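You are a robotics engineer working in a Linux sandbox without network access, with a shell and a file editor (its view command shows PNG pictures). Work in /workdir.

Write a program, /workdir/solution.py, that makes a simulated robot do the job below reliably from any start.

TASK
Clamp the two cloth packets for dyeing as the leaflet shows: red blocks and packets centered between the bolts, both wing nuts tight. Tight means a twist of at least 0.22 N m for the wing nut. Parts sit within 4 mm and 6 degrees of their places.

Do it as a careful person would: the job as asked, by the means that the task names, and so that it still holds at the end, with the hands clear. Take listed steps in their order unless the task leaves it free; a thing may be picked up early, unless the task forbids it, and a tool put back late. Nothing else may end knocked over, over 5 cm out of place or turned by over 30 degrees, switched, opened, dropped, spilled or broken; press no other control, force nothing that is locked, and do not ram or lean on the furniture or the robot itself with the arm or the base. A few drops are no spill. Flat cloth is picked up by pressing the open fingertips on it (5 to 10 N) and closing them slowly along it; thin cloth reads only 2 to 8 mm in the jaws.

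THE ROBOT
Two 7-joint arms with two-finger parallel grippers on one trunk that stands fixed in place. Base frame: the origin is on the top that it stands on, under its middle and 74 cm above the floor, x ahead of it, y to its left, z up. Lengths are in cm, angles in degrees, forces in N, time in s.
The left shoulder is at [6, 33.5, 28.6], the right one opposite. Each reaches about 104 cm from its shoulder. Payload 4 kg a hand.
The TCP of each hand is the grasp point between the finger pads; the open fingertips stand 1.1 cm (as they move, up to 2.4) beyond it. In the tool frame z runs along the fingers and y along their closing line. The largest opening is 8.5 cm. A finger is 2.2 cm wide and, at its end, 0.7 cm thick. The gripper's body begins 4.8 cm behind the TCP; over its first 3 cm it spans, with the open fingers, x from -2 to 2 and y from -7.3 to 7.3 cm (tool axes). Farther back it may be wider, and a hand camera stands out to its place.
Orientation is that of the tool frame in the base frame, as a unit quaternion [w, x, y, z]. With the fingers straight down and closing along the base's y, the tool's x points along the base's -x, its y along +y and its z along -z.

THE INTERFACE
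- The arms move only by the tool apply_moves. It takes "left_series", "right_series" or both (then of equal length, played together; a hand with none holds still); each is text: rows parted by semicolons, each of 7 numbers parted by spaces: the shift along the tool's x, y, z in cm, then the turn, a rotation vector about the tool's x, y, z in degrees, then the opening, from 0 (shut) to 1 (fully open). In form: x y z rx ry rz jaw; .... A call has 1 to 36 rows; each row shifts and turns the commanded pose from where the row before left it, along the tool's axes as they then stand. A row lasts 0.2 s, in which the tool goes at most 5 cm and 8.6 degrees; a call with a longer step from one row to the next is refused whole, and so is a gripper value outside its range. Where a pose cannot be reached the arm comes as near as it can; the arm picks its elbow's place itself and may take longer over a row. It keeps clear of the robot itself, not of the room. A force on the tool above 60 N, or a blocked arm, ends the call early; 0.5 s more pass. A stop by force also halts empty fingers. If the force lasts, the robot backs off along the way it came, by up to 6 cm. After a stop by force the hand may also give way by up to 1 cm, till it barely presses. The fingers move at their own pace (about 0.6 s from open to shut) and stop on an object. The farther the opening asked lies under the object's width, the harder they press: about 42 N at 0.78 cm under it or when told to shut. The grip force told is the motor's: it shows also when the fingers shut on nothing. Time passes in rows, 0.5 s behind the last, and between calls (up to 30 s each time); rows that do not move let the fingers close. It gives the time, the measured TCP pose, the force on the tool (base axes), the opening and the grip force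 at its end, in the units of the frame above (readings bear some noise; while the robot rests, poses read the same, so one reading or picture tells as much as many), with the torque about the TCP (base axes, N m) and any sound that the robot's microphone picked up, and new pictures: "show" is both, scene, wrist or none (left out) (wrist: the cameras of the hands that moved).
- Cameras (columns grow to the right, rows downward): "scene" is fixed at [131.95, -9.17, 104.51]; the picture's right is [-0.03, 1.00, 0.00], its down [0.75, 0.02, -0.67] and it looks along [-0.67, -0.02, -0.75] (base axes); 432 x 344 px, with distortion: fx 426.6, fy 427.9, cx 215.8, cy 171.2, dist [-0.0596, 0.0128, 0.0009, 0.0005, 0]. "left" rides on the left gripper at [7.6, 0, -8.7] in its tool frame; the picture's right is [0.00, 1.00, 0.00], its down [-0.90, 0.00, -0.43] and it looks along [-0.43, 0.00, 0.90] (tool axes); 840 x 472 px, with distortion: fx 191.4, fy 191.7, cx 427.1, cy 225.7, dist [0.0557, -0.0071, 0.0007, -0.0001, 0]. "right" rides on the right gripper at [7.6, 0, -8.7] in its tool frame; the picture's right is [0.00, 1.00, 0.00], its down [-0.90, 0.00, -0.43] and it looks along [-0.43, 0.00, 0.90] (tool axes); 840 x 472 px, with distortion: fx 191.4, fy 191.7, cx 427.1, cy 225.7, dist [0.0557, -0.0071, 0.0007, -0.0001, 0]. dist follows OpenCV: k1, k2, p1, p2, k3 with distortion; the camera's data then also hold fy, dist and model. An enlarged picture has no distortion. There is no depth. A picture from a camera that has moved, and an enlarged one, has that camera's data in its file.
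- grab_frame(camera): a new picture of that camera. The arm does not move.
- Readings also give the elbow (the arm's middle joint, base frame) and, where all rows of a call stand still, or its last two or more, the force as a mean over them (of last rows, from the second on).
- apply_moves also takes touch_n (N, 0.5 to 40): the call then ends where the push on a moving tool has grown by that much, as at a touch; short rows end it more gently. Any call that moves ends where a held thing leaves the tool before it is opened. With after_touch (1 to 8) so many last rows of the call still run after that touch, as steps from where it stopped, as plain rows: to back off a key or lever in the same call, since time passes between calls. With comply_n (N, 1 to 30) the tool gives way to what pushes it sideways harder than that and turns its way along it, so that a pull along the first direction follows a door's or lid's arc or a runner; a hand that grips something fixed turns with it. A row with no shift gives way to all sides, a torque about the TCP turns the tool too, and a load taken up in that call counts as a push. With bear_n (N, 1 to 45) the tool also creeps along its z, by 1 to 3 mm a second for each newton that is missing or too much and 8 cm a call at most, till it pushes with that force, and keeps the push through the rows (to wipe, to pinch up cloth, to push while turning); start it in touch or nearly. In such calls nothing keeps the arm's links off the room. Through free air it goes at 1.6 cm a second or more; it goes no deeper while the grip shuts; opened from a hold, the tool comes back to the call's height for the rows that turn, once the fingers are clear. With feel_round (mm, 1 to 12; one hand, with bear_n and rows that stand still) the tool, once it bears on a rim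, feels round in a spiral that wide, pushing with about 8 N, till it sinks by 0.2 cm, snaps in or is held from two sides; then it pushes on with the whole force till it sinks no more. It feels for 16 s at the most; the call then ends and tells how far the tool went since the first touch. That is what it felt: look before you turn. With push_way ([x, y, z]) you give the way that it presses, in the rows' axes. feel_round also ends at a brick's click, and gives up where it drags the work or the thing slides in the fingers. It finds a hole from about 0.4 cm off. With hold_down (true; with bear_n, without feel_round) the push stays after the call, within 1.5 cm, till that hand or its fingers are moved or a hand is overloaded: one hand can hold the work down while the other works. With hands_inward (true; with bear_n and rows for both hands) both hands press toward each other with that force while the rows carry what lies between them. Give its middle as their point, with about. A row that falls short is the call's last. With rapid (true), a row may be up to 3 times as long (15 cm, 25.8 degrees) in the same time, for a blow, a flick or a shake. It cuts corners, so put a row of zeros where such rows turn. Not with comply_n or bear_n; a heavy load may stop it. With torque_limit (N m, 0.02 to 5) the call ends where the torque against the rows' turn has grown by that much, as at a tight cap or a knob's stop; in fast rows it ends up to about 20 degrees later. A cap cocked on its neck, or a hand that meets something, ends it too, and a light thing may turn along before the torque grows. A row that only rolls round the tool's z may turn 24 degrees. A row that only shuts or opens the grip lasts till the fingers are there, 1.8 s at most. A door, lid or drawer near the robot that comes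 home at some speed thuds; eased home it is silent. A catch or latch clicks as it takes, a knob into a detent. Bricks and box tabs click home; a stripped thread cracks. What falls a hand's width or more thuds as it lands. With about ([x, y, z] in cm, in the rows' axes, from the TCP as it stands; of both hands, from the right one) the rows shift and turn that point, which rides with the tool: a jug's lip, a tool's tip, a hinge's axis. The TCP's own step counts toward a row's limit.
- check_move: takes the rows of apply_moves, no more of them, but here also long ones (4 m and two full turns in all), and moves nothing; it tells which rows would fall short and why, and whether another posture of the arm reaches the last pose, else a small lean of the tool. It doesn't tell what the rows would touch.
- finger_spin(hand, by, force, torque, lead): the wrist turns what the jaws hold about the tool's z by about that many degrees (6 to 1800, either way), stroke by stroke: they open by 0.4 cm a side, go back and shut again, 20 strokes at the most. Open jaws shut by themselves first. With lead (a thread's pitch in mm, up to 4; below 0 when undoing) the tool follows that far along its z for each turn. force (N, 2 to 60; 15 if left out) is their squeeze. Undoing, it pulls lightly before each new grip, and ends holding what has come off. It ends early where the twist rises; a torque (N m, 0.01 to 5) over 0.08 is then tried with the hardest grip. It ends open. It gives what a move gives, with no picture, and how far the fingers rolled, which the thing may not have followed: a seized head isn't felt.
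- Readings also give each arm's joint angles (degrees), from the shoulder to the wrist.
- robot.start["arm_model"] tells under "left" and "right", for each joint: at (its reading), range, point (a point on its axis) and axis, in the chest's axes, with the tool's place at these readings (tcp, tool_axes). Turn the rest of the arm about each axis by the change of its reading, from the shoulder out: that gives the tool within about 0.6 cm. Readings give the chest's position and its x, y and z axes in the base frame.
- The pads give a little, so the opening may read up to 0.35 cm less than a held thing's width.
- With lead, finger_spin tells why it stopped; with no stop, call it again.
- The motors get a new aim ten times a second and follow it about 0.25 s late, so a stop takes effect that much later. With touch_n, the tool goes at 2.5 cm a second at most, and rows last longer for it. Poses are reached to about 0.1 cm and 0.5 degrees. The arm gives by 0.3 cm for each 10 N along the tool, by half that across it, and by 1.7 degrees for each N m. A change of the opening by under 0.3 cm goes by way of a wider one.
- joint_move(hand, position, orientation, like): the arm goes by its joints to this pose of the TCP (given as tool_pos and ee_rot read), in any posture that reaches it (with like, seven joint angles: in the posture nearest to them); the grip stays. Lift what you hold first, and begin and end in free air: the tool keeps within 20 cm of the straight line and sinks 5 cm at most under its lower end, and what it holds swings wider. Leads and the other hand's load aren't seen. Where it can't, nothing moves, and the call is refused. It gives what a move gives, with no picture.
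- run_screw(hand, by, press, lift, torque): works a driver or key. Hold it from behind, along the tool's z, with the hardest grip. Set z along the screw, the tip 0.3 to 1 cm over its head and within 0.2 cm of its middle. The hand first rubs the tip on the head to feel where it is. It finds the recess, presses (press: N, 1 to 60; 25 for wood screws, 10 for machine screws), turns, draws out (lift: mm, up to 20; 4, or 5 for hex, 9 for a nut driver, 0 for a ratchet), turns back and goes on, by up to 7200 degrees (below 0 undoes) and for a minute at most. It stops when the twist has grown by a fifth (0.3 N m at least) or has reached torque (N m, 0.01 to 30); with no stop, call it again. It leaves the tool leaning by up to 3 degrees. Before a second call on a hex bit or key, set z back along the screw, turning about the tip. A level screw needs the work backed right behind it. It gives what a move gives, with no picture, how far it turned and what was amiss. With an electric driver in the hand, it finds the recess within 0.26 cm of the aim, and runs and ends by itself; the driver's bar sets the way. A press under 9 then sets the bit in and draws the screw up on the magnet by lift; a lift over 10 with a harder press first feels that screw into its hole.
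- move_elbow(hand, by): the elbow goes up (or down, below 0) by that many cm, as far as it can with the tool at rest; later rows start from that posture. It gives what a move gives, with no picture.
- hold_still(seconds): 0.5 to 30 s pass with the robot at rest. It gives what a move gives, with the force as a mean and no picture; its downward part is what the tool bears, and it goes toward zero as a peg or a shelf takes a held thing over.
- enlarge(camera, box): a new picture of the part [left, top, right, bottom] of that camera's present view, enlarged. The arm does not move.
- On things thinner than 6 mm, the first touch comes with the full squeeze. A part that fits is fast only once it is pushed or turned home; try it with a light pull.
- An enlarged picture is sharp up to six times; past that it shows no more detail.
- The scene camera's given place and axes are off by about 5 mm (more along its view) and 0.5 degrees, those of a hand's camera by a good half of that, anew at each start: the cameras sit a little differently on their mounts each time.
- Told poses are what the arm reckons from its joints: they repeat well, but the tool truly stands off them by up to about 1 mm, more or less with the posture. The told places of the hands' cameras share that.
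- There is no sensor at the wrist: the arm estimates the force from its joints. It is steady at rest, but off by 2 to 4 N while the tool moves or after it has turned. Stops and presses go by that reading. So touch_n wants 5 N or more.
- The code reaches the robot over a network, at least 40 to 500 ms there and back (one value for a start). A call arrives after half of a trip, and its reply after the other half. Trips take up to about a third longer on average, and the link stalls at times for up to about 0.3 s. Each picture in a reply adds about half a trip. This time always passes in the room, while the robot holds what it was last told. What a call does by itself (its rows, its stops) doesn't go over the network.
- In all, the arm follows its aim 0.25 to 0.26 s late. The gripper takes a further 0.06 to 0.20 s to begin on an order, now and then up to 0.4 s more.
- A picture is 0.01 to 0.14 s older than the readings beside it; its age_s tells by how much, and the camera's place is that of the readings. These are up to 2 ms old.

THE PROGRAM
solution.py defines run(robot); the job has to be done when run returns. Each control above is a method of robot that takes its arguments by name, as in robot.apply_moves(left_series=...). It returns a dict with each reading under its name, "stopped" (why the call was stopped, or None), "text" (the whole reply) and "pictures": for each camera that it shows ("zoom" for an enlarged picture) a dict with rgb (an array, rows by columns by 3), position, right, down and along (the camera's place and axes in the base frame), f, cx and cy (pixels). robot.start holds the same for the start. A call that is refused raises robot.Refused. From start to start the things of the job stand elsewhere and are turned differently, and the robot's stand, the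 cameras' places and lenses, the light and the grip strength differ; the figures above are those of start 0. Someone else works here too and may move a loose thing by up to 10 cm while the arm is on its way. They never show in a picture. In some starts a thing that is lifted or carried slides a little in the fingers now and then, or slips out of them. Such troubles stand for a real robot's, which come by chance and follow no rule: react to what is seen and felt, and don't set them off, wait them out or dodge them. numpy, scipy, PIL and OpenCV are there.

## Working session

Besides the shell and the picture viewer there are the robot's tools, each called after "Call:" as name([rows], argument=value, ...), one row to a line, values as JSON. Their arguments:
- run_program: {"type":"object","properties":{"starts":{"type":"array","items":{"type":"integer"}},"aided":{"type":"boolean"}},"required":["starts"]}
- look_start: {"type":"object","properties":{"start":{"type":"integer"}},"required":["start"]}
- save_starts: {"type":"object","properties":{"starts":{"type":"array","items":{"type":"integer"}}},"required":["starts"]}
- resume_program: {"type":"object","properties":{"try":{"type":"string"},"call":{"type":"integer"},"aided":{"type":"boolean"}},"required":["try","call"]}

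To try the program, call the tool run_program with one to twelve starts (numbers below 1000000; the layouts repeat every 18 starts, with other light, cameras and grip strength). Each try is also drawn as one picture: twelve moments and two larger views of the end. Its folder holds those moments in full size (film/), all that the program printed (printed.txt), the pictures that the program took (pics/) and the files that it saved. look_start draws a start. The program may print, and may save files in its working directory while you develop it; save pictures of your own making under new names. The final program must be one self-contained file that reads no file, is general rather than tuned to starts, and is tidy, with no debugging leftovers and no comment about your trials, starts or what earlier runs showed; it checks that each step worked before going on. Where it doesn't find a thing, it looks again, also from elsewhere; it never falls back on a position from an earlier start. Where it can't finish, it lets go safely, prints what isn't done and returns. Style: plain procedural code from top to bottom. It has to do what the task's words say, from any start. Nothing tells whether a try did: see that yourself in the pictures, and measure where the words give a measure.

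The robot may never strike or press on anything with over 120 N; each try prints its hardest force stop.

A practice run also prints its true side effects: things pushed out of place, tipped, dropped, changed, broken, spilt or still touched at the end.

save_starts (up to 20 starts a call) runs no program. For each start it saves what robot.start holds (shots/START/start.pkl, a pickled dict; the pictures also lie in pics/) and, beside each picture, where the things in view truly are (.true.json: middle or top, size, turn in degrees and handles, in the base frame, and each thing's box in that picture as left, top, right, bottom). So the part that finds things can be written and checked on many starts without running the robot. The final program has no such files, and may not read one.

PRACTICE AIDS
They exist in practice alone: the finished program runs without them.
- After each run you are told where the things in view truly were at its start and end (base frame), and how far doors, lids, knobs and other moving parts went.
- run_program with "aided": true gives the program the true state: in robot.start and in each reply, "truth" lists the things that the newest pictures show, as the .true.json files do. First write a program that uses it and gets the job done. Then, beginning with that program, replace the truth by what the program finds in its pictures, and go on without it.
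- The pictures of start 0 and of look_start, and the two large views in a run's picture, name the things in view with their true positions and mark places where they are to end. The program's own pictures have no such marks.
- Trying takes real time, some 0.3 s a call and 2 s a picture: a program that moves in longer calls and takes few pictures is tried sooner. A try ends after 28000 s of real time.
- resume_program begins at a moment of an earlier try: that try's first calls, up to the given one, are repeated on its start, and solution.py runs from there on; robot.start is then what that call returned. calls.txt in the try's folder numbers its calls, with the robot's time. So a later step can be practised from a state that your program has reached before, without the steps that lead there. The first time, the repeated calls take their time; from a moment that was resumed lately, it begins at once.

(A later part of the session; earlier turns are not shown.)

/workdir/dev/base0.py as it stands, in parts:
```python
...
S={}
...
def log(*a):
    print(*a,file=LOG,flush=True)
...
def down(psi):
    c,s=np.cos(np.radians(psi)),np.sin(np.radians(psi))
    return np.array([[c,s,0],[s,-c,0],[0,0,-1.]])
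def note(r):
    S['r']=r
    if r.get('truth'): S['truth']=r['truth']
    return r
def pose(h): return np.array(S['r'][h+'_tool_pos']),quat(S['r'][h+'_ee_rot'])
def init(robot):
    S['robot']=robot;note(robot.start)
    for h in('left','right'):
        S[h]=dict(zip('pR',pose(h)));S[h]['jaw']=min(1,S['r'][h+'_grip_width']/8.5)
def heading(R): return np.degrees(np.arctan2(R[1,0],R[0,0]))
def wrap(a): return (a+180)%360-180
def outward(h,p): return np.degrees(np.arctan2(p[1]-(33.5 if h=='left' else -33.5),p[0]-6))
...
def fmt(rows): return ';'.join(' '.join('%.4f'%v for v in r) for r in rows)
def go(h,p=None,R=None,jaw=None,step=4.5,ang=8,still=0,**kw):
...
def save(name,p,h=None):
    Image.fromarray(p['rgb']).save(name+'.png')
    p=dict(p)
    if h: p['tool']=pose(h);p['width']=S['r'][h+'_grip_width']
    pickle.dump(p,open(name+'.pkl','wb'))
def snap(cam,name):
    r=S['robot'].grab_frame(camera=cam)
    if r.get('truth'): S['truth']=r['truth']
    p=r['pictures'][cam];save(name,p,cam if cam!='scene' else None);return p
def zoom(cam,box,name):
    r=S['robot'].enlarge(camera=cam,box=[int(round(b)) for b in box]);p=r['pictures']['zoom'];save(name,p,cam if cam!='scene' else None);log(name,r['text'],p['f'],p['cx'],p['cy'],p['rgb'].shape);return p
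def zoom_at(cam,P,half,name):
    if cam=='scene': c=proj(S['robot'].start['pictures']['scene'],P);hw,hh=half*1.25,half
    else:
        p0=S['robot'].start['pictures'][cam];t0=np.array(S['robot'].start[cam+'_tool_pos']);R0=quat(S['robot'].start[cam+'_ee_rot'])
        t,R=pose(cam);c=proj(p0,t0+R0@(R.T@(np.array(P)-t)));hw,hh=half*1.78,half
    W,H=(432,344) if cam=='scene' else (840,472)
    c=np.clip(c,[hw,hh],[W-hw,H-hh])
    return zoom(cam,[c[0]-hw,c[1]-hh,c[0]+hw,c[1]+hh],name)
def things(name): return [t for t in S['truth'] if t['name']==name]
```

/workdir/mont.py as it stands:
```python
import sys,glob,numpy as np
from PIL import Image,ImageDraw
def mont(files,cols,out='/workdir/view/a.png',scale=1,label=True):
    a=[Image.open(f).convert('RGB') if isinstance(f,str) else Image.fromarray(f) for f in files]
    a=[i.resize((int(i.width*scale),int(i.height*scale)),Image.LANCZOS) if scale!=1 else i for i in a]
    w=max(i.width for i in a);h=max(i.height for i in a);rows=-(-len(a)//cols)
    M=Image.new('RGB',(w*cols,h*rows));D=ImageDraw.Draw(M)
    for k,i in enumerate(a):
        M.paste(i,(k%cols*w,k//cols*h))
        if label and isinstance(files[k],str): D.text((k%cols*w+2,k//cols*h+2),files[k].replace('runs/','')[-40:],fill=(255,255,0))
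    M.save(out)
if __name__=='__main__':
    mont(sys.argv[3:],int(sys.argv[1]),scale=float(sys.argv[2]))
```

View /workdir/view/a.png

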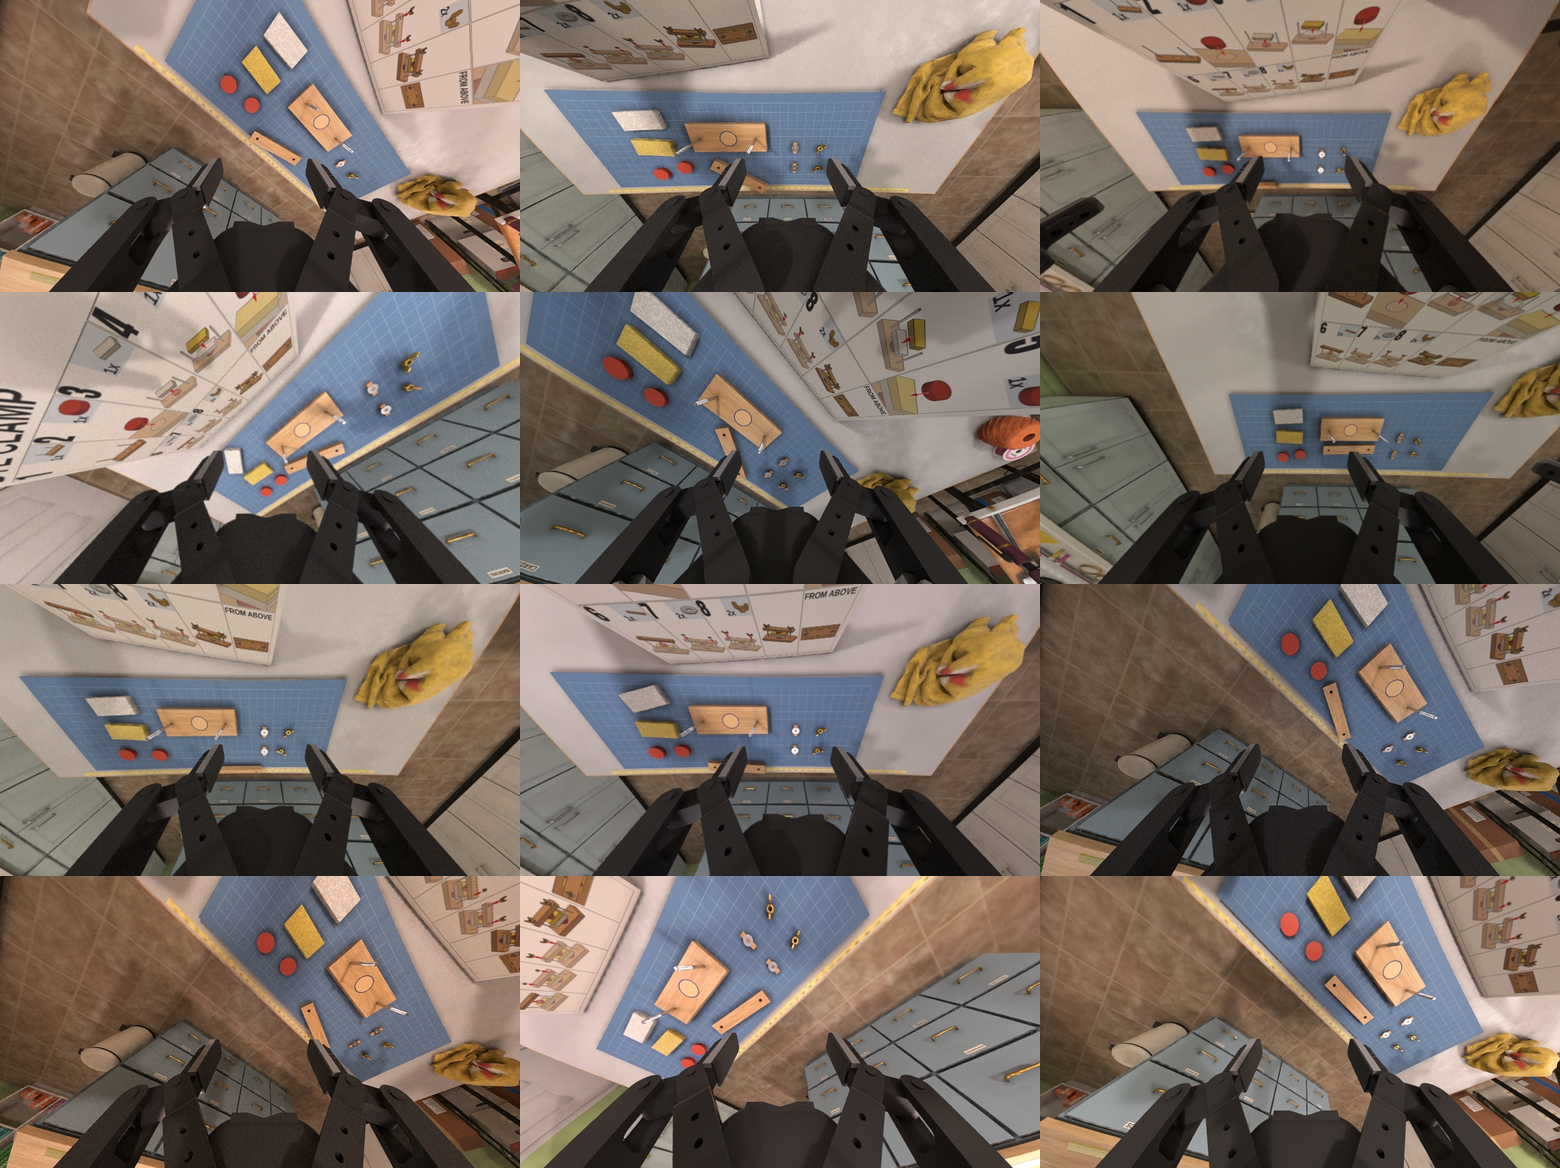

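```bash
cd /workdir; cat > t2.py <<'E'
import pickle,numpy as np,cv2
from scipy.spatial.transform import Rotation as Rot
from scipy.optimize import least_squares
from scipy.ndimage import map_coordinates,gaussian_filter1d
import mont
def proj(p,P,c=np.zeros(6)):
    A=np.array([p['right'],p['down'],p['along']])
    d=(np.asarray(P)-p['position'])@A.T
    d=(d-c[:3])@Rot.from_rotvec(c[3:]).as_matrix()
    return np.stack([p['cx']+p['f']*d[...,0]/d[...,2],p['cy']+p['f']*d[...,1]/d[...,2]],-1)
def ortho(p,C,half,res,c=np.zeros(6)):
    g=np.arange(-half,half,res);X,Y=np.meshgrid(g,g)
    uv=proj(p,np.stack([C[0]+X,C[1]+Y,C[2]+0*X],-1),c).astype('f4')
    return cv2.remap(p['rgb'],uv[...,0],uv[...,1],cv2.INTER_CUBIC)
L=lambda n:pickle.load(open(f'runs/005_start11/{n}.pkl','rb'))
if __name__=='__main__':
    ims=[]
    for k in range(4):
        p=L('cal%d'%k)
        ims+=[ortho(p,[46.5,0,3.1],4,.04),ortho(p,[46.5,8,11.8],1,.01),ortho(p,[46.5,-8,11.8],1,.01)]
    ims+=[ortho(L('bolt_top'),[46.5,8,11.8],1,.01),ortho(L('bolt_obl'),[46.5,8,11.8],1,.01),ortho(L('washer_top'),[58.5,20,2.1],2,.02),ortho(L('washer_obl'),[58.5,20,2.1],2,.02),ortho(L('nut_top'),[58.5,28,2.2],2,.02),ortho(L('nut_obl'),[58.5,28,2.2],2,.02)]
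    a=np.radians(-63);ims+=[ortho(L('hole_top'),[62.2+8*np.cos(a),1.3+8*np.sin(a),2.7],2,.02)]
    for i in ims: i[100,::4]=255;i[::4,100]=255
    mont.mont(ims,6)
E
python3 t2.py
```

```text
(no output)
```

View /workdir/view/a.png

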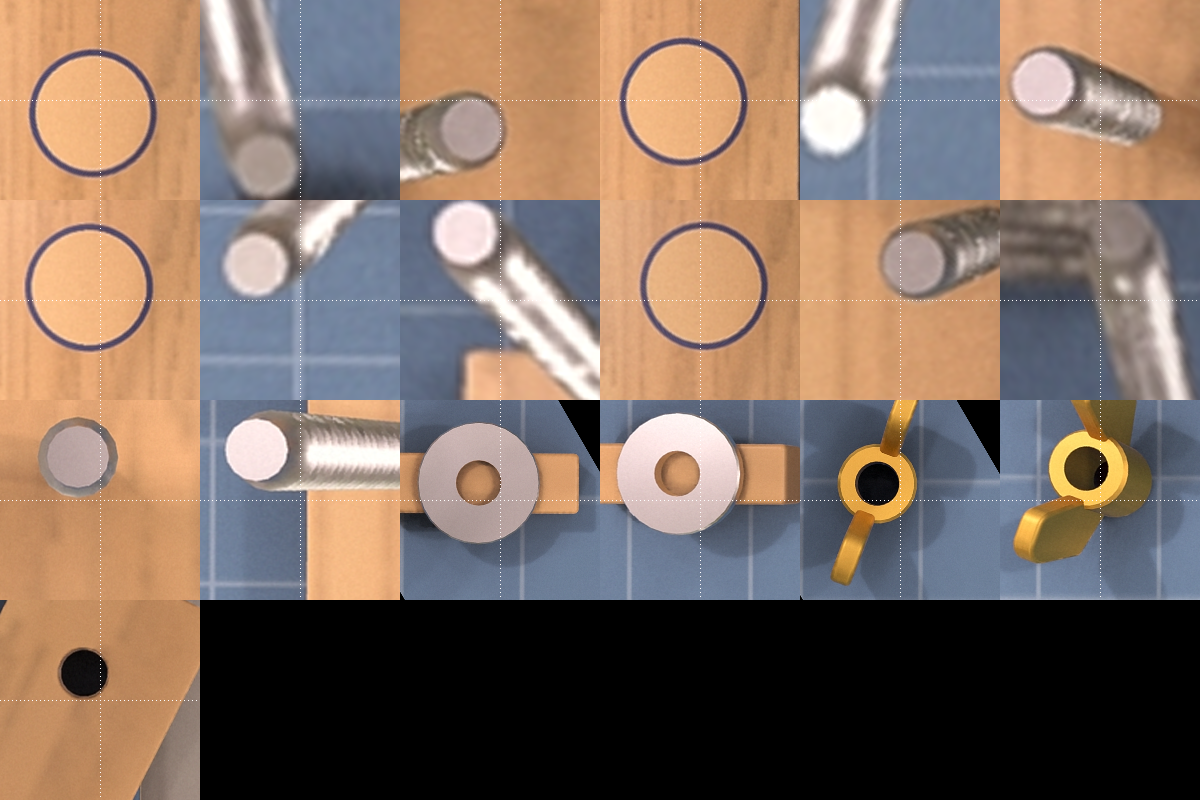

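```bash
cd /workdir; cat > t3.py <<'E'
from t2 import *
def votes(img,r,sig=1.2):
    g=cv2.GaussianBlur(img.astype('f4'),(0,0),sig)
    gx=cv2.Sobel(g,-1,1,0)/8;gy=cv2.Sobel(g,-1,0,1)/8
    a,b,c=(gx*gx).sum(2),(gx*gy).sum(2),(gy*gy).sum(2);n=a+c+8
    k=int(r+4);X,Y=np.meshgrid(np.arange(-k,k+1.),np.arange(-k,k+1.));rr=np.hypot(X,Y)+1e-9
    w=np.exp(-.5*((rr-r)/1.)**2);w/=w.sum()
    return cv2.filter2D((a-c)/n,-1,w*(X*X-Y*Y)/rr**2)+cv2.filter2D(2*b/n,-1,w*2*X*Y/rr**2)
def circ(p,C,r,half,c=np.zeros(6),ridge=False,band=None):
    res=r/25;o=ortho(p,C,half,res,c);v=votes(o,25);j,i=np.unravel_index(v.argmax(),v.shape)
    q=np.array([C[0]-half+i*res,C[1]-half+j*res,r])
    th=np.linspace(0,2*np.pi,72,endpoint=False);N=np.stack([np.cos(th),np.sin(th)],1)
    for it in range(2):
        s=np.linspace(-1,1,41)*(band or r*.15)
        P=q[:2]+N[:,None]*(q[2]+s)[None,:,None];uv=proj(p,np.dstack([P,np.full(P.shape[:2],C[2])]),c).astype('f4')
        f=cv2.remap(p['rgb'].astype('f4'),uv[...,0],uv[...,1],cv2.INTER_CUBIC)
        g=-gaussian_filter1d(f[...,0],4,axis=1) if ridge else np.linalg.norm(gaussian_filter1d(f,2,axis=1,order=1),axis=2)
        E=P[np.arange(72),g.argmax(1)]
        o=least_squares(lambda q:np.linalg.norm(E-q[:2],axis=1)-q[2],q,loss='cauchy',f_scale=r*.01);q=o.x
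    return q,v.max(),np.median(abs(o.fun))
if __name__=='__main__':
    obs=[]
    for n in ['cal0','cal1','cal2','cal3','bolt_top','bolt_obl']:
        p=L(n)
        for k,(C,r,half) in enumerate((([46.5,0,3.1],2.45,4),([46.5,8,11.8],.31,1.3),([46.5,-8,11.8],.31,1.3))):
            if n[0]=='b' and k!=1: continue
            q,v,m=circ(p,C,r,half,ridge=k==0);print(n,k,q.round(3),v.round(2),m.round(4))
            if v>.5: obs.append((p,k,proj(p,[q[0],q[1],C[2]]),C[2]))
    def res(x):
        c=x[:6];a=x[8];u=np.array([np.cos(a),np.sin(a),0]);C=np.array([x[6],x[7],3.1])
        P=[C,C+u*x[9]+[0,0,x[10]],C-u*x[9]+[0,0,x[10]]]
        return np.concatenate([(proj(p,P[k],c)-uv)/p['f']*np.linalg.norm(P[k]-p['position']) for p,k,uv,z in obs])
    o=least_squares(res,np.r_[np.zeros(6),46.5,0,np.pi/2,8,8.7]);print(o.x.round(4),np.degrees(o.x[[3,4,5,8]]),o.fun.round(3))
    c=o.x[:6];np.save('c11.npy',c)
    for n in('washer_top','washer_obl'):
        for r in(1.2,.44): print(n,circ(L(n),[58.5,20,2.1],r,2,c))
    for n in('nut_top','nut_obl'):
        for z in (2.1,2.2,2.3): print(n,z,circ(L(n),[58.5,28,z],.43,1.2,c))
    a=np.radians(-63);print(circ(L('hole_top'),[62.2+8*np.cos(a),1.3+8*np.sin(a),2.7],.5,1.5,c))
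    ims=[ortho(L('cal%d'%k),[46.5,0,3.1],12.5,.05,c) for k in(0,2)]
    for i in ims: i[30::440,::4]=255;i[::4,160]=255;i[::4,340]=255
    ims+=[ortho(L('nut_top'),[58.5,28,3.2],2.5,.01,c)]
    mont.mont(ims,3)
E
python3 t3.py
```

```text
cal0 0 [46.201  0.516  2.427] 0.95 0.0002
cal0 1 [46.156  8.664  0.312] 0.91 0.0063
cal0 2 [46.212 -7.713  0.303] 0.93 0.0039
cal1 0 [45.826  0.054  2.427] 0.95 0.0007
cal1 1 [45.815  8.201  0.323] 0.93 0.0046
cal1 2 [45.929 -8.165  0.306] 0.97 0.0036
cal2 0 [46.044 -0.514  2.425] 0.95 0.0009
cal2 1 [46.053  7.646  0.308] 0.96 0.0041
cal2 2 [46.152 -8.678  0.314] 0.98 0.0042
cal3 0 [46.637 -0.581  2.424] 0.94 0.0002
cal3 1 [46.637  7.624  0.305] 0.92 0.003
cal3 2 [46.674 -8.719  0.316] 0.5 0.0122
bolt_top 1 [46.275  7.563  0.306] 0.91 0.0019
bolt_obl 1 [46.06   7.494  0.309] 0.97 0.0023
[-3.9120e-01 -2.6650e-01  3.8030e-01  5.5000e-03 -3.3000e-03  4.5000e-03
  4.6421e+01 -4.8600e-02  1.5711e+00  8.0054e+00  8.4965e+00] [ 0.31563583 -0.18974312  0.25628441 90.01784534] [-0.002 -0.004  0.014 -0.004 -0.001  0.008  0.002 -0.009  0.004  0.002
  0.004  0.003 -0.004 -0.002 -0.023 -0.009 -0.005  0.004  0.014  0.014
 -0.007  0.013  0.015  0.003 -0.01  -0.023]
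washer_top (array([58.3983847 , 19.93483376,  1.15522707]), np.float32(0.83951735), np.float64(0.0007063590899357708))
washer_top (array([58.40202058, 19.93449503,  0.43545693]), np.float32(0.9738216), np.float64(0.000175511935244288))
washer_obl (array([58.50055587, 19.92103665,  1.15486354]), np.float32(0.8866848), np.float64(0.0008411411673798774))
washer_obl (array([58.49866049, 19.9198592 ,  0.43671855]), np.float32(0.98034763), np.float64(0.00026905087444223375))
nut_top 2.1 (array([58.37367336, 27.94414865,  0.42941052]), np.float32(0.9912189), np.float64(0.0001306053442286237))
nut_top 2.2 (array([58.37609855, 27.94608019,  0.42606494]), np.float32(0.990464), np.float64(0.00016968388577079385))
nut_top 2.3 (array([58.37841301, 27.94782024,  0.42262604]), np.float32(0.9888251), np.float64(0.0001681089433660521))
nut_obl 2.1 (array([58.43255701, 27.92478201,  0.42824969]), np.float32(0.991769), np.float64(0.00030871655644218454))
nut_obl 2.2 (array([58.48998374, 27.9483955 ,  0.42474976]), np.float32(0.9907274), np.float64(0.0002735910035673583))
nut_obl 2.3 (array([58.54726721, 27.97171954,  0.4213152 ]), np.float32(0.98818195), np.float64(0.0005152418450916629))
(array([65.71494842, -5.95842529,  0.45421563]), np.float32(0.97315574), np.float64(0.0014458374745188463))
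```

View /workdir/view/a.png

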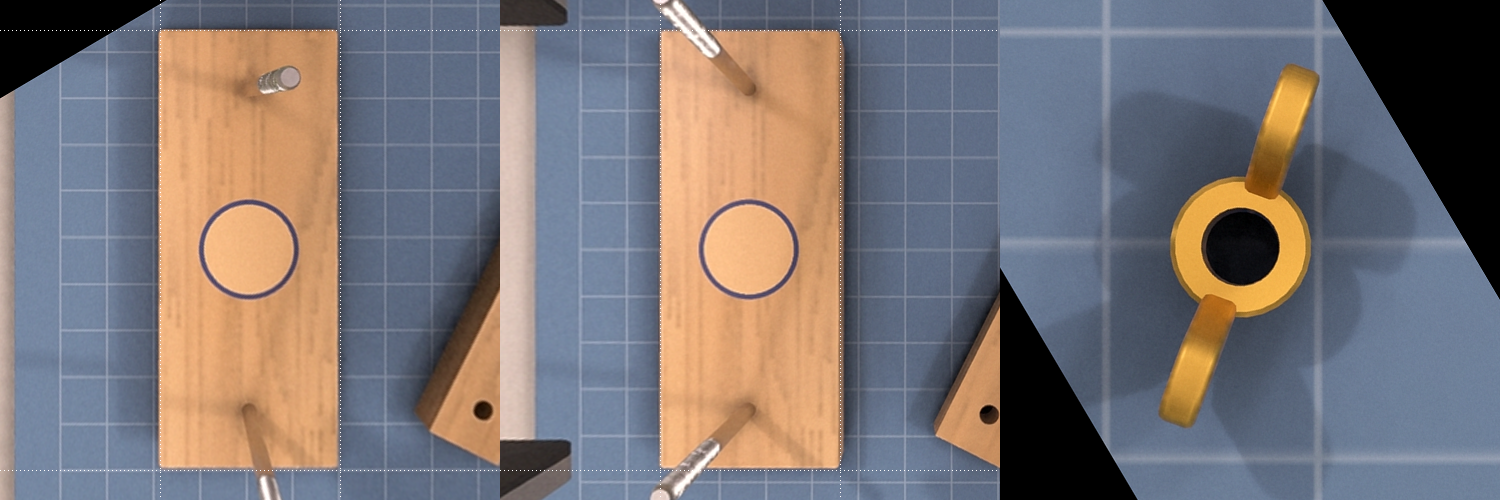

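```bash
cd /workdir; cat > dev/e3.py <<'E'
def tip(w): return 2.42-5.7+np.sqrt(5.7**2-(w/2-.55)**2)
def near(h,p,psi):
    return min((psi,psi+180),key=lambda a:abs(wrap(a-outward(h,p))))
def precise(h,p,R):
    go(h,p,R)
    for k in range(2):
        e=np.array(p)-pose(h)[0]
        if np.abs(e[:2]).max()<.025: break
        go(h,S[h]['p']+e*[1,1,0])
def pick(h,t,w,psi,zt,name):
    c=np.array(t['centre']);R=down(psi)
    go(h,[c[0],c[1],17],R,jaw=(w+2)/8.5)
    precise(h,[c[0],c[1],6.5],R)
    go(h,S[h]['p']*[1,1,0]+[0,0,zt+tip(w)],step=1.5)
    go(h,jaw=max(0,(w-.9)/8.5),still=5)
    go(h,S[h]['p']*[1,1,0]+[0,0,17],step=3)
    zoom(h,[250,160,610,360],name+'_held')
def place(h,c,psi,zb,dz,w,name):
    R=down(psi);go(h,[c[0],c[1],17],R)
    precise(h,[c[0],c[1],zb+dz+.8],R)
    go(h,S[h]['p']-[0,0,1.5],step=.1,touch_n=6)
    log('expected',zb+dz)
    go(h,jaw=(w+1.5)/8.5,still=4)
    go(h,S[h]['p']*[1,1,0]+[0,0,17],step=3)
    zoom_at('scene',[c[0],c[1],8],35,name+'_put')
def run(robot):
    init(robot)
    B=things('clamp base')[0];c=np.array(B['centre']);yaw=B['yaw']
    W=things('steel washer');N=things('wing nut');bar=things('clamp bar')[0];K=things('resist block');P=things('cloth packet')
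    go('left',[40,35,30],down(-90))
    h='right';z=3.3
    for t,w,th,n in((K[0],4.6,1.3,'k0'),(P[0],5.2,1.6,'p0'),(P[1],5.2,1.6,'p1'),(K[1],4.6,1.3,'k1')):
        pick(h,t,w,near(h,c,t['yaw']) if n[0]=='p' else 0,1.35,n)
        place(h,c,near(h,c,yaw),z,.25+tip(w),w,n);z+=th
    go(h,[45,-35,25],down(0))
    h='left';off=np.array([-.08,-.05,0]);c=c+off
    pick(h,bar,4,near(h,c,bar['yaw']),1.4,'bar')
    go(h,[c[0],c[1],17],down(-90));precise(h,[c[0],c[1],11.8+.3+tip(4)+.5],down(-90))
    zoom(h,[330,80,530,200],'bar_over')
    snap(h,'bar_over_full')
E
cat dev/base0.py dev/e3.py > solution.py
```

```text
(no output)
```

Call:
run_program(starts=[11], aided=true)

```text
start 11: the program ran to its end; ended at 111 s after 76 calls; force stops 0; side effects: clamp bar is still touched; picture: runs/006_start11/film.png
truly, at the start (base frame, cm): resist block middle [58.5, -19.0, 1.8], turned 90.0 degrees; cloth packet middle [41.5, -23.0, 1.9], turned 93.0 degrees; cloth packet middle [50.0, -23.0, 1.9], turned 86.0 degrees; resist block middle [57.7, -28.9, 1.8], turned -40.0 degrees; clamp bar middle [62.2, 1.3, 1.9], turned -63.0 degrees; steel washer middle [58.5, 20.0, 2.0], turned 90.0 degrees; steel washer middle [50.5, 20.0, 2.0], turned 90.0 degrees; wing nut middle [58.5, 28.0, 2.2], turned 110.0 degrees; wing nut middle [50.5, 28.0, 2.2], turned 130.0 degrees; clamp base middle [46.5, 0.0, 6.4], turned 90.0 degrees; project board middle [50.5, 0.0, 1.0], turned 90.0 degrees; clamp leaflet middle [17.4, -5.1, 13.3], turned 94.0 degrees
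truly, at the end (base frame, cm): cloth packet middle [46.6, 0.1, 5.4], turned 90.0 degrees; cloth packet middle [46.6, 0.1, 7.0], turned 90.0 degrees; resist block middle [46.5, 0.0, 8.4], turned 48.0 degrees; clamp bar middle [46.5, -0.1, 13.0], turned -90.0 degrees; steel washer middle [58.5, 20.0, 2.0], turned 90.0 degrees; steel washer middle [50.5, 20.0, 2.0], turned 90.0 degrees; wing nut middle [58.5, 28.0, 2.2], turned 110.0 degrees; wing nut middle [50.5, 28.0, 2.2], turned 130.0 degrees; clamp base middle [46.5, 0.0, 6.4], turned 90.0 degrees; project board middle [50.5, 0.0, 1.0], turned 90.0 degrees; clamp leaflet middle [17.4, -5.1, 13.3], turned 94.0 degrees
```

```bash
cd /workdir/runs/006_start11; grep -E -B0 '^(go.*stopped|expected)' log.txt | cut -c1-170;  grep -E '^go' log.txt | tail -12 | cut -c1-150; tail -3 calls.txt | cut -c1-200; python3 ../../mont.py 3 0.62 *_held.png bar_over*.png p1_put.png k1_put.png
```

```text
go right [4.645e+01 2.000e-02 4.990e+00] -> [46.52  0.05  5.55] dR [-0.   -0.16  0.08] F [-1.4, 1.1, 2.2] T [-0.24, -0.22, 0.01] w 4.52 37.1 J7 40.4 t 23.8 stopped in row
--
expected 5.694711973920827
--
go right [46.5   0.06  6.19] -> [46.52  0.06  6.8 ] dR [-0.08  0.41 -0.16] F [-0.1, -0.8, -0.7] T [0.04, -0.03, 0.08] w 5.2 33.3 J7 40.2 t 45.3 stopped in row 14 (right h
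--
expected 6.888599439702148
--
go right [4.656e+01 2.000e-02 7.790e+00] -> [4.654e+01 2.000e-02 8.540e+00] dR [-0.08 -0.24  0.16] F [1.4, -0.7, 1.7] T [0.06, 0.19, 0.03] w 5.2 32.7 J7 39.5 t 67.3 stopp
--
expected 8.488599439702147
--
go right [ 4.642e+01 -2.000e-02  9.490e+00] -> [46.47  0.06 10.05] dR [ 0.08  0.08 -0.16] F [-1.4, 2.5, 1.3] T [-0.39, -0.34, 0.02] w 4.48 40.3 J7 40.2 t 90.4 stopped in 
--
expected 10.194711973920827
go right [ 45. -35.  25.] -> [ 44.94 -35.04  25.04] dR [-0.11  0.34  0.34] F [0.9, 3.5, 1.6] T [-0.73, 0.13, -0.08] w 6.16 0.0 J7 4.7 t 96.8 None
go left [62.2  1.3 17. ] -> [62.22  1.18 17.14] dR [ 0.1  -0.06  0.03] F [-5.4, 1.5, -6.5] T [0.2, -0.91, -0.14] w 6.04 0.1 J7 28.3 t 99.3 None
go left [62.2  1.3  6.5] -> [62.18  1.19  6.61] dR [0.32 0.08 0.09] F [-4.0, 0.1, -5.1] T [0.31, -0.73, -0.23] w 6.04 0.0 J7 27.2 t 100.5 None
go left [62.22  1.41  6.5 ] -> [62.29  1.28  6.63] dR [0.28 0.23 0.09] F [-5.3, 1.0, -3.6] T [0.17, -0.66, -0.18] w 6.04 0.0 J7 27.4 t 101.3 None
go left [62.13  1.43  6.5 ] -> [62.2   1.35  6.6 ] dR [0.28 0.23 0.09] F [-5.6, 0.9, -4.1] T [0.25, -0.8, -0.04] w 6.04 0.0 J7 27.3 t 102.0 None
go left [62.13  1.43  3.63] -> [62.17  1.32  3.71] dR [0.18 0.29 0.09] F [-4.8, 0.7, -3.9] T [0.36, -0.66, -0.19] w 6.04 0.0 J7 27.1 t 103.0 None
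go left [62.13  1.43  3.63] -> [62.18  1.33  3.81] dR [0.18 0.29 0.09] F [-4.9, 0.6, -3.5] T [0.25, -0.62, -0.35] w 4.0 39.9 J7 27.1 t 105.2 None
go left [62.13  1.43 17.  ] -> [62.1   1.38 17.1 ] dR [0.22 0.14 0.09] F [-4.9, -0.5, -4.7] T [0.44, -0.69, -0.2] w 4.0 40.0 J7 28.5 t 106.7 None
go left [46.42 -0.05 17.  ] -> [ 4.637e+01 -4.000e-02  1.707e+01] dR [0.49 0.16 0.16] F [-3.0, 0.1, -3.8] T [0.34, -0.47, -0.17] w 4.0 40.3 J7 39.6 t 
go left [46.42 -0.05 14.83] -> [46.37 -0.08 14.93] dR [0.32 0.   0.16] F [-4.2, 0.9, -3.6] T [0.03, -0.65, -0.09] w 4.0 40.5 J7 39.0 t 109.4 None
go left [ 4.647e+01 -2.000e-02  1.483e+01] -> [46.37 -0.07 14.93] dR [0.32 0.   0.16] F [-3.4, 1.1, -4.0] T [-0.01, -0.48, -0.12] w 4.0 39.9 J7 39.0 t
go left [46.52  0.   14.83] -> [46.52 -0.08 14.87] dR [0.32 0.   0.16] F [-3.9, 0.8, -4.1] T [0.08, -0.48, -0.2] w 4.0 39.5 J7 39.1 t 110.9 None
74 110.9 s apply_moves
75 111.0 s enlarge
76 111.3 s grab_frame
```

View /workdir/view/a.png

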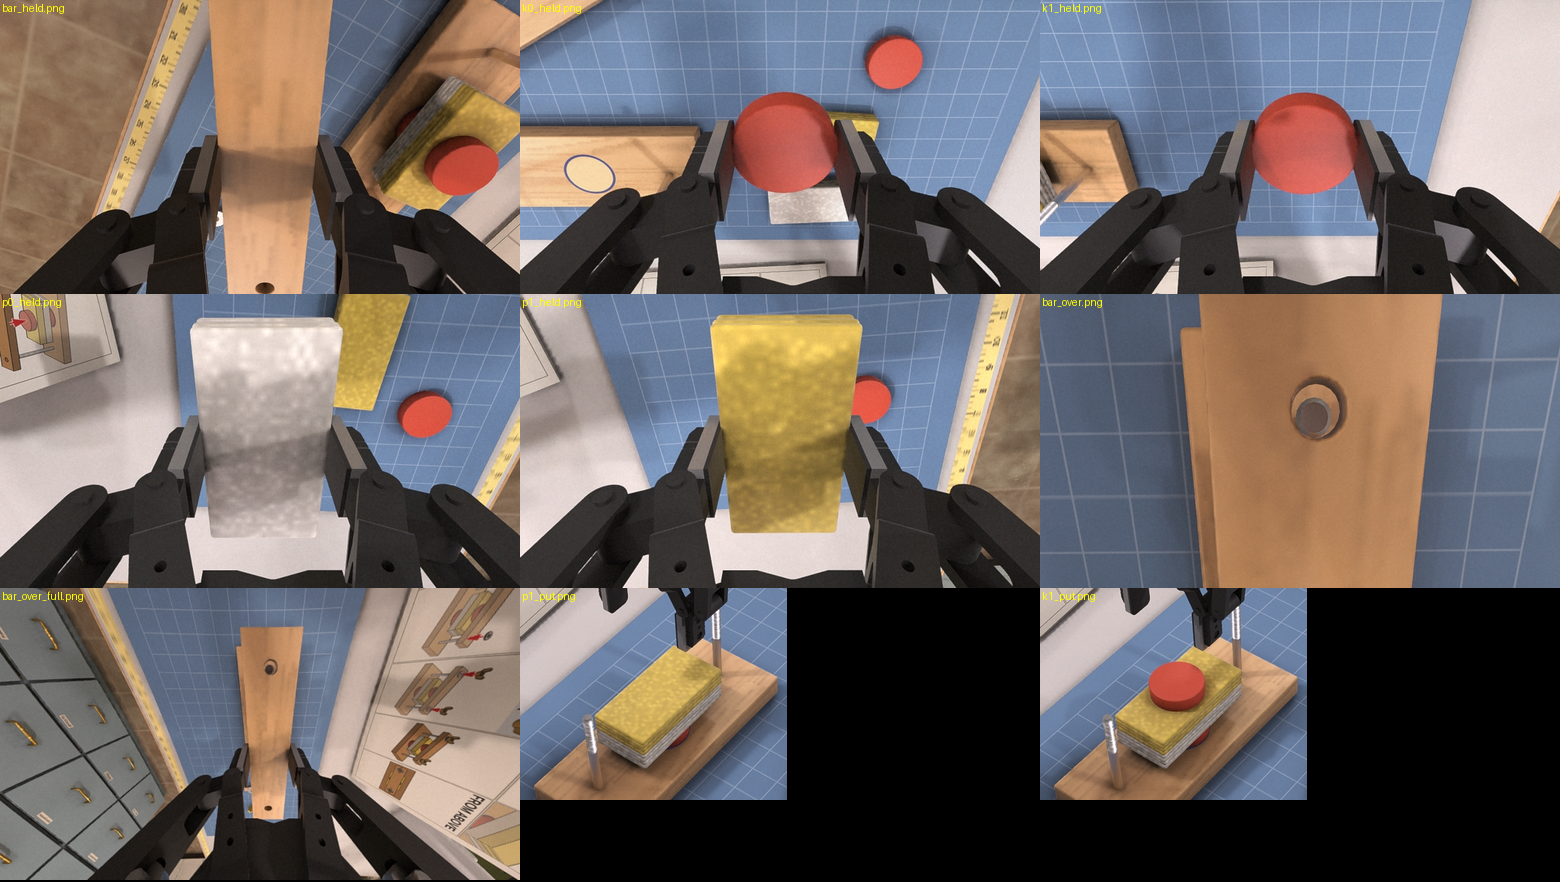

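```bash
cd /workdir; cat > dev/e4.py <<'E'
def tip(w): return 2.42-5.7+np.sqrt(5.7**2-(w/2-.55)**2)
def near(h,p,psi):
    return min((psi,psi+180),key=lambda a:abs(wrap(a-outward(h,p))))
def precise(h,p,R):
    go(h,p,R)
    for k in range(4):
        e=np.array(p)-pose(h)[0]
        if np.abs(e[:2]).max()<.035: break
        go(h,S[h]['p']+e*[.8,.8,0])
def pick(h,c,w,psi,zt,name):
    R=down(psi)
    go(h,[c[0],c[1],17],R,jaw=(w+1.5)/8.5)
    precise(h,[c[0],c[1],6.5],R)
    go(h,S[h]['p']*[1,1,0]+[0,0,zt+tip(w)],step=1.5)
    go(h,jaw=max(0,(w-.9)/8.5),still=5)
    go(h,S[h]['p']*[1,1,0]+[0,0,17],step=3)
    zoom(h,[360,225,500,305],name+'_held')
def run(robot):
    init(robot);h='left';off=np.array([-.08,-.05,0]);c=np.array([46.5,0,0])+off
    S[h].update(p=np.array([46.52,0,14.83]),R=down(-90),jaw=3.1/8.5)
    precise(h,[c[0],c[1],14.5],down(-90))
    go(h,S[h]['p']-[0,0,3.6],step=.1,touch_n=8);log('expected',9.1+.3+tip(4))
    go(h,jaw=5.5/8.5,still=4);go(h,S[h]['p']*[1,1,0]+[0,0,17],step=3)
    zoom_at('scene',[c[0],c[1],8],35,'bar_put')
    for k,(w,s) in enumerate((([58.5,20,0],1),([50.5,20,0],-1))):
        pick(h,np.array(w)+off,2.4,0,1.6,'w%d'%k)
        b=c+[0,8*s,0];go(h,b+[0,0,17]);precise(h,b+[0,0,11.8+.4+.3+tip(2.4)],down(0))
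        zoom(h,[360,225,500,305],'w%d_over'%k)
        go(h,S[h]['p']-[0,0,1.9],step=.08,touch_n=6);log('expected',10.7+tip(2.4))
        zoom(h,[360,225,500,305],'w%d_down'%k)
        go(h,jaw=3.4/8.5,still=4);go(h,S[h]['p']*[1,1,0]+[0,0,17],step=3)
        zoom_at(h,b+[0,0,11],40,'w%d_put'%k)
    pick(h,np.array([58.5,28,0])+off,1.6,-70,1.45,'n0')
    b=c+[0,8,0];go(h,b+[0,0,17],down(0));precise(h,b+[0,0,11.8+.4+.35+tip(1.6)],down(0))
    zoom(h,[360,225,500,305],'n0_over')
    go(h,S[h]['p']-[0,0,1.2],step=.08,touch_n=6);log('expected',11.8+.35+tip(1.6))
    zoom(h,[360,225,500,305],'n0_down')
E
cat dev/base0.py dev/e4.py > solution.py
```

```text
(no output)
```

Call:
resume_program(try="006_start11", call=74, aided=true)

```text
start 11: the program crashed; ended at 122 s after 4 calls; force stops 0; side effects: none; picture: runs/007_start11/film.png
truly, at the start (base frame, cm): resist block middle [58.5, -19.0, 1.8], turned 90.0 degrees; cloth packet middle [41.5, -23.0, 1.9], turned 93.0 degrees; cloth packet middle [50.0, -23.0, 1.9], turned 86.0 degrees; resist block middle [57.7, -28.9, 1.8], turned -40.0 degrees; clamp bar middle [62.2, 1.3, 1.9], turned -63.0 degrees; steel washer middle [58.5, 20.0, 2.0], turned 90.0 degrees; steel washer middle [50.5, 20.0, 2.0], turned 90.0 degrees; wing nut middle [58.5, 28.0, 2.2], turned 110.0 degrees; wing nut middle [50.5, 28.0, 2.2], turned 130.0 degrees; clamp base middle [46.5, 0.0, 6.4], turned 90.0 degrees; project board middle [50.5, 0.0, 1.0], turned 90.0 degrees; clamp leaflet middle [17.4, -5.1, 13.3], turned 94.0 degrees
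truly, at the end (base frame, cm): resist block middle [46.6, 0.1, 3.9], turned -170.0 degrees; cloth packet middle [46.6, 0.1, 5.4], turned 90.0 degrees; cloth packet middle [46.6, 0.1, 7.0], turned 90.0 degrees; resist block middle [46.5, 0.0, 8.4], turned 48.0 degrees; clamp bar middle [46.5, -0.1, 9.9], turned -90.0 degrees; steel washer middle [58.5, 20.0, 2.0], turned 90.0 degrees; steel washer middle [50.5, 20.0, 2.0], turned 90.0 degrees; wing nut middle [58.5, 28.0, 2.2], turned 110.0 degrees; wing nut middle [50.5, 28.0, 2.2], turned 130.0 degrees; clamp base middle [46.5, 0.0, 6.4], turned 90.0 degrees; project board middle [50.5, 0.0, 1.0], turned 90.0 degrees; clamp leaflet middle [17.4, -5.1, 13.3], turned 94.0 degrees
Traceback (most recent call last):
  File "solution.py", line 98, in run
    zoom_at('scene',[c[0],c[1],8],35,'bar_put')
    ~~~~~~~^^^^^^^^^^^^^^^^^^^^^^^^^^^^^^^^^^^^
  File "solution.py", line 67, in zoom_at
    if cam=='scene': c=proj(S['robot'].start['pictures']['scene'],P);hw,hh=half*1.25,half
                            ~~~~~~~~~~~~~~~~~~~~~~~~~~~~^^^^^^^^^
KeyError: 'scene'
```

```bash
cd /workdir; python3 - <<'E'
s=open('dev/base0.py').read()
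s=s.replace("    S['robot']=robot;note(robot.start)\n","    S['robot']=robot;note(robot.start)\n    for c in('scene','left','right'):\n        if c not in robot.start['pictures']: robot.start['pictures'][c]=robot.grab_frame(camera=c)['pictures'][c]\n")
open('dev/base0.py','w').write(s)
E
cat dev/base0.py dev/e4.py > solution.py
```

```text
(no output)
```

Call:
resume_program(try="006_start11", call=74, aided=true)

```text
start 11: the program ran to its end; ended at 188 s after 61 calls; force stops 0; side effects: clamp nut is still touched; picture: runs/008_start11/film.png
truly, at the start (base frame, cm): resist block middle [58.5, -19.0, 1.8], turned 90.0 degrees; cloth packet middle [41.5, -23.0, 1.9], turned 93.0 degrees; cloth packet middle [50.0, -23.0, 1.9], turned 86.0 degrees; resist block middle [57.7, -28.9, 1.8], turned -40.0 degrees; clamp bar middle [62.2, 1.3, 1.9], turned -63.0 degrees; steel washer middle [58.5, 20.0, 2.0], turned 90.0 degrees; steel washer middle [50.5, 20.0, 2.0], turned 90.0 degrees; wing nut middle [58.5, 28.0, 2.2], turned 110.0 degrees; wing nut middle [50.5, 28.0, 2.2], turned 130.0 degrees; clamp base middle [46.5, 0.0, 6.4], turned 90.0 degrees; project board middle [50.5, 0.0, 1.0], turned 90.0 degrees; clamp leaflet middle [17.4, -5.1, 13.3], turned 94.0 degrees
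truly, at the end (base frame, cm): cloth packet middle [46.4, 0.0, 5.4], turned 90.0 degrees; cloth packet middle [46.5, 0.1, 7.0], turned 90.0 degrees; resist block middle [46.4, 0.0, 8.4], turned 49.0 degrees; clamp bar middle [46.4, -0.1, 9.9], turned -90.0 degrees; steel washer middle [46.4, 8.0, 10.8], turned 87.0 degrees; steel washer middle [46.4, -8.0, 10.8], turned 90.0 degrees; wing nut middle [46.4, 8.0, 12.7], turned -179.0 degrees; wing nut middle [50.5, 28.0, 2.2], turned 130.0 degrees; clamp base middle [46.5, 0.0, 6.4], turned 90.0 degrees; project board middle [50.5, 0.0, 1.0], turned 90.0 degrees; clamp leaflet middle [17.4, -5.1, 13.3], turned 94.0 degrees
```

```bash
cd /workdir/runs/008_start11; grep -E '^(go|expected)' log.txt | grep -B1 -A1 stopped| cut -c1-150; tail -3 calls.txt | cut -c1-200; python3 ../../mont.py 3 0.62 w0_{held,over,down,put}.png w1_{over,down,put}.png n0_{held,over,down}.png
```

```text
go left [46.48 -0.   14.5 ] -> [ 4.645e+01 -4.000e-02  1.454e+01] dR [0.32 0.   0.16] F [-4.8, 1.9, -5.4] T [0.02, -0.73, -0.15] w 4.0 40.1 J7 39.0 t 
go left [46.48 -0.   10.9 ] -> [46.52 -0.08 11.78] dR [0.32 0.   0.16] F [1.3, -2.2, 2.3] T [0.3, 0.14, -0.17] w 4.0 40.3 J7 38.3 t 120.0 stopped in r
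expected 11.632485827646182
--
go left [46.44  7.91 14.88] -> [46.39  7.93 14.82] dR [-0.34 -0.23 -0.11] F [-1.0, -1.8, 0.4] T [0.43, -0.12, -0.04] w 2.4 39.9 J7 -30.8 t 135.9 None
go left [46.44  7.91 12.98] -> [46.39  7.97 13.59] dR [-0.23 -0.34 -0.11] F [-2.4, 0.5, 0.6] T [-0.03, -0.15, -0.2] w 2.4 40.1 J7 -30.7 t 140.8 stoppe
expected 13.082817320027196
--
go left [46.4   8.01 14.96] -> [46.41  7.97 14.95] dR [0.   0.11 0.  ] F [-1.7, 1.7, -0.1] T [-0.13, -0.43, -0.12] w 1.56 28.1 J7 -31.9 t 184.3 None
go left [46.4   8.01 13.76] -> [46.41  8.05 14.46] dR [0.11 0.   0.  ] F [0.6, 2.2, 0.4] T [-0.24, 0.18, -0.01] w 1.56 28.6 J7 -32.0 t 187.4 stopped i
expected 14.564514904713132
133 184.4 s enlarge
134 187.4 s apply_moves
135 187.5 s enlarge
```

View /workdir/view/a.png

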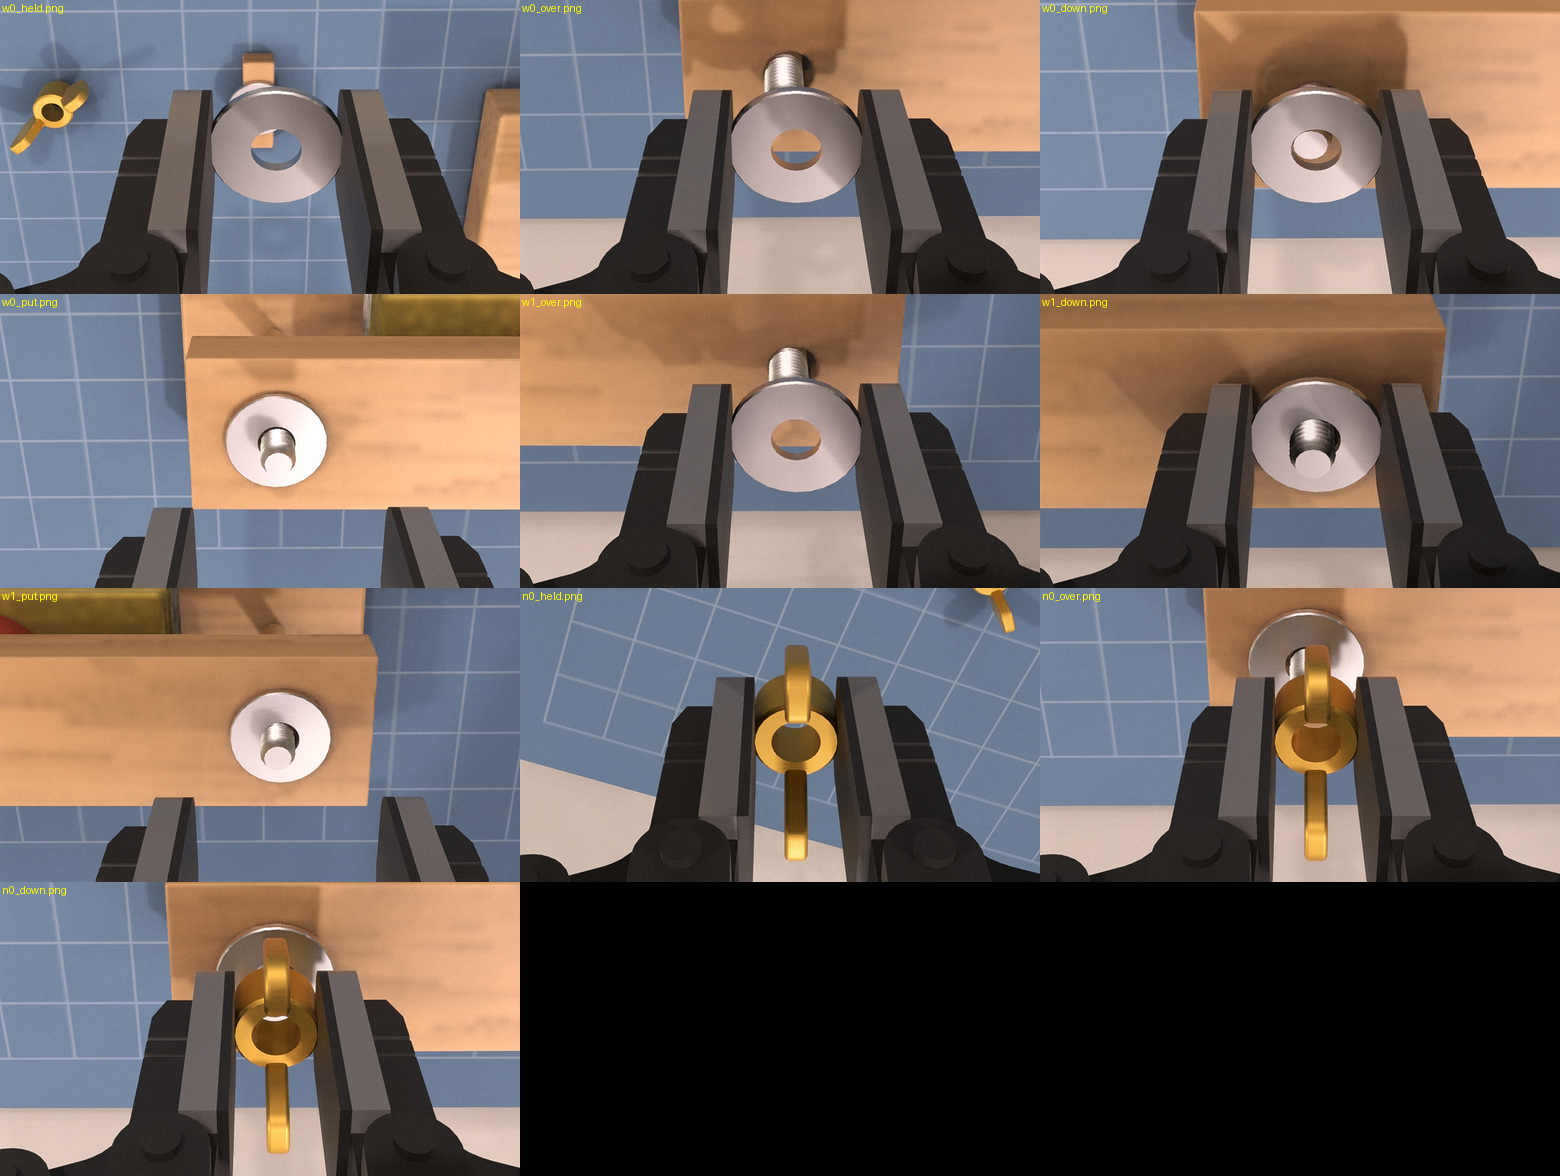

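```bash
cd /workdir; cat > dev/e5.py <<'E'
def brief(tag,r,h='left'):
    note(r);log(tag,r['t'],r[h+'_tool_pos'],'psi',round(heading(pose(h)[1])),'F',r[h+'_force'],'T',r[h+'_wrist_torque'],'w',r[h+'_grip_width'],r[h+'_gripper_force'],'J7',r[h+'_joint angles'][6],r['stopped'],[k for k in r if not k.startswith(('left','right','chest')) and k not in('t','text','stopped','pictures','truth')],[(t['centre'],t['yaw'],t['tilt']) for t in r.get('truth',[]) if t['name'] in('wing nut','clamp bar') and t['centre'][2]>5], [l for l in r['text'].split('\n') if not l.startswith(('left_','right','chest','t:','left joints'))])
def run(robot):
    init(robot);h='left';j=.7/8.5
    for k in range(4):
        brief('turn',robot.apply_moves(left_series=fmt([[0,0,0,0,0,15,j]]*3),bear_n=4,show='wrist'))
    for k in range(4):
        brief('spin',robot.finger_spin(hand=h,by=180,force=20,torque=.3,lead=1.25))
        zoom(h,[360,225,500,305],'sp%d'%k)
        brief('look',robot.hold_still(seconds=.5))
E
cat dev/base0.py dev/e5.py > solution.py
```

```text
(no output)
```

Call:
resume_program(try="008_start11", call=134, aided=true)

```text
start 11: the program ran to its end; ended at 273 s after 19 calls; force stops 0; side effects: none; picture: runs/009_start11/film.png
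truly, at the start (base frame, cm): resist block middle [58.5, -19.0, 1.8], turned 90.0 degrees; cloth packet middle [41.5, -23.0, 1.9], turned 93.0 degrees; cloth packet middle [50.0, -23.0, 1.9], turned 86.0 degrees; resist block middle [57.7, -28.9, 1.8], turned -40.0 degrees; clamp bar middle [62.2, 1.3, 1.9], turned -63.0 degrees; steel washer middle [58.5, 20.0, 2.0], turned 90.0 degrees; steel washer middle [50.5, 20.0, 2.0], turned 90.0 degrees; wing nut middle [58.5, 28.0, 2.2], turned 110.0 degrees; wing nut middle [50.5, 28.0, 2.2], turned 130.0 degrees; clamp base middle [46.5, 0.0, 6.4], turned 90.0 degrees; project board middle [50.5, 0.0, 1.0], turned 90.0 degrees; clamp leaflet middle [17.4, -5.1, 13.3], turned 94.0 degrees
truly, at the end (base frame, cm): cloth packet middle [46.5, 0.0, 5.4], turned 90.0 degrees; cloth packet middle [46.5, 0.1, 7.0], turned 90.0 degrees; resist block middle [46.4, 0.0, 8.4], turned 48.0 degrees; clamp bar middle [46.5, -0.1, 9.9], turned -90.0 degrees; steel washer middle [46.5, 8.0, 10.8], turned 87.0 degrees; steel washer middle [46.4, -8.0, 10.8], turned 90.0 degrees; wing nut middle [46.5, 8.0, 12.6], turned -23.0 degrees; wing nut middle [50.5, 28.0, 2.2], turned 130.0 degrees; clamp base middle [46.5, 0.0, 6.4], turned 90.0 degrees; project board middle [50.5, 0.0, 1.0], turned 90.0 degrees; clamp leaflet middle [17.4, -5.1, 13.3], turned 94.0 degrees
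```

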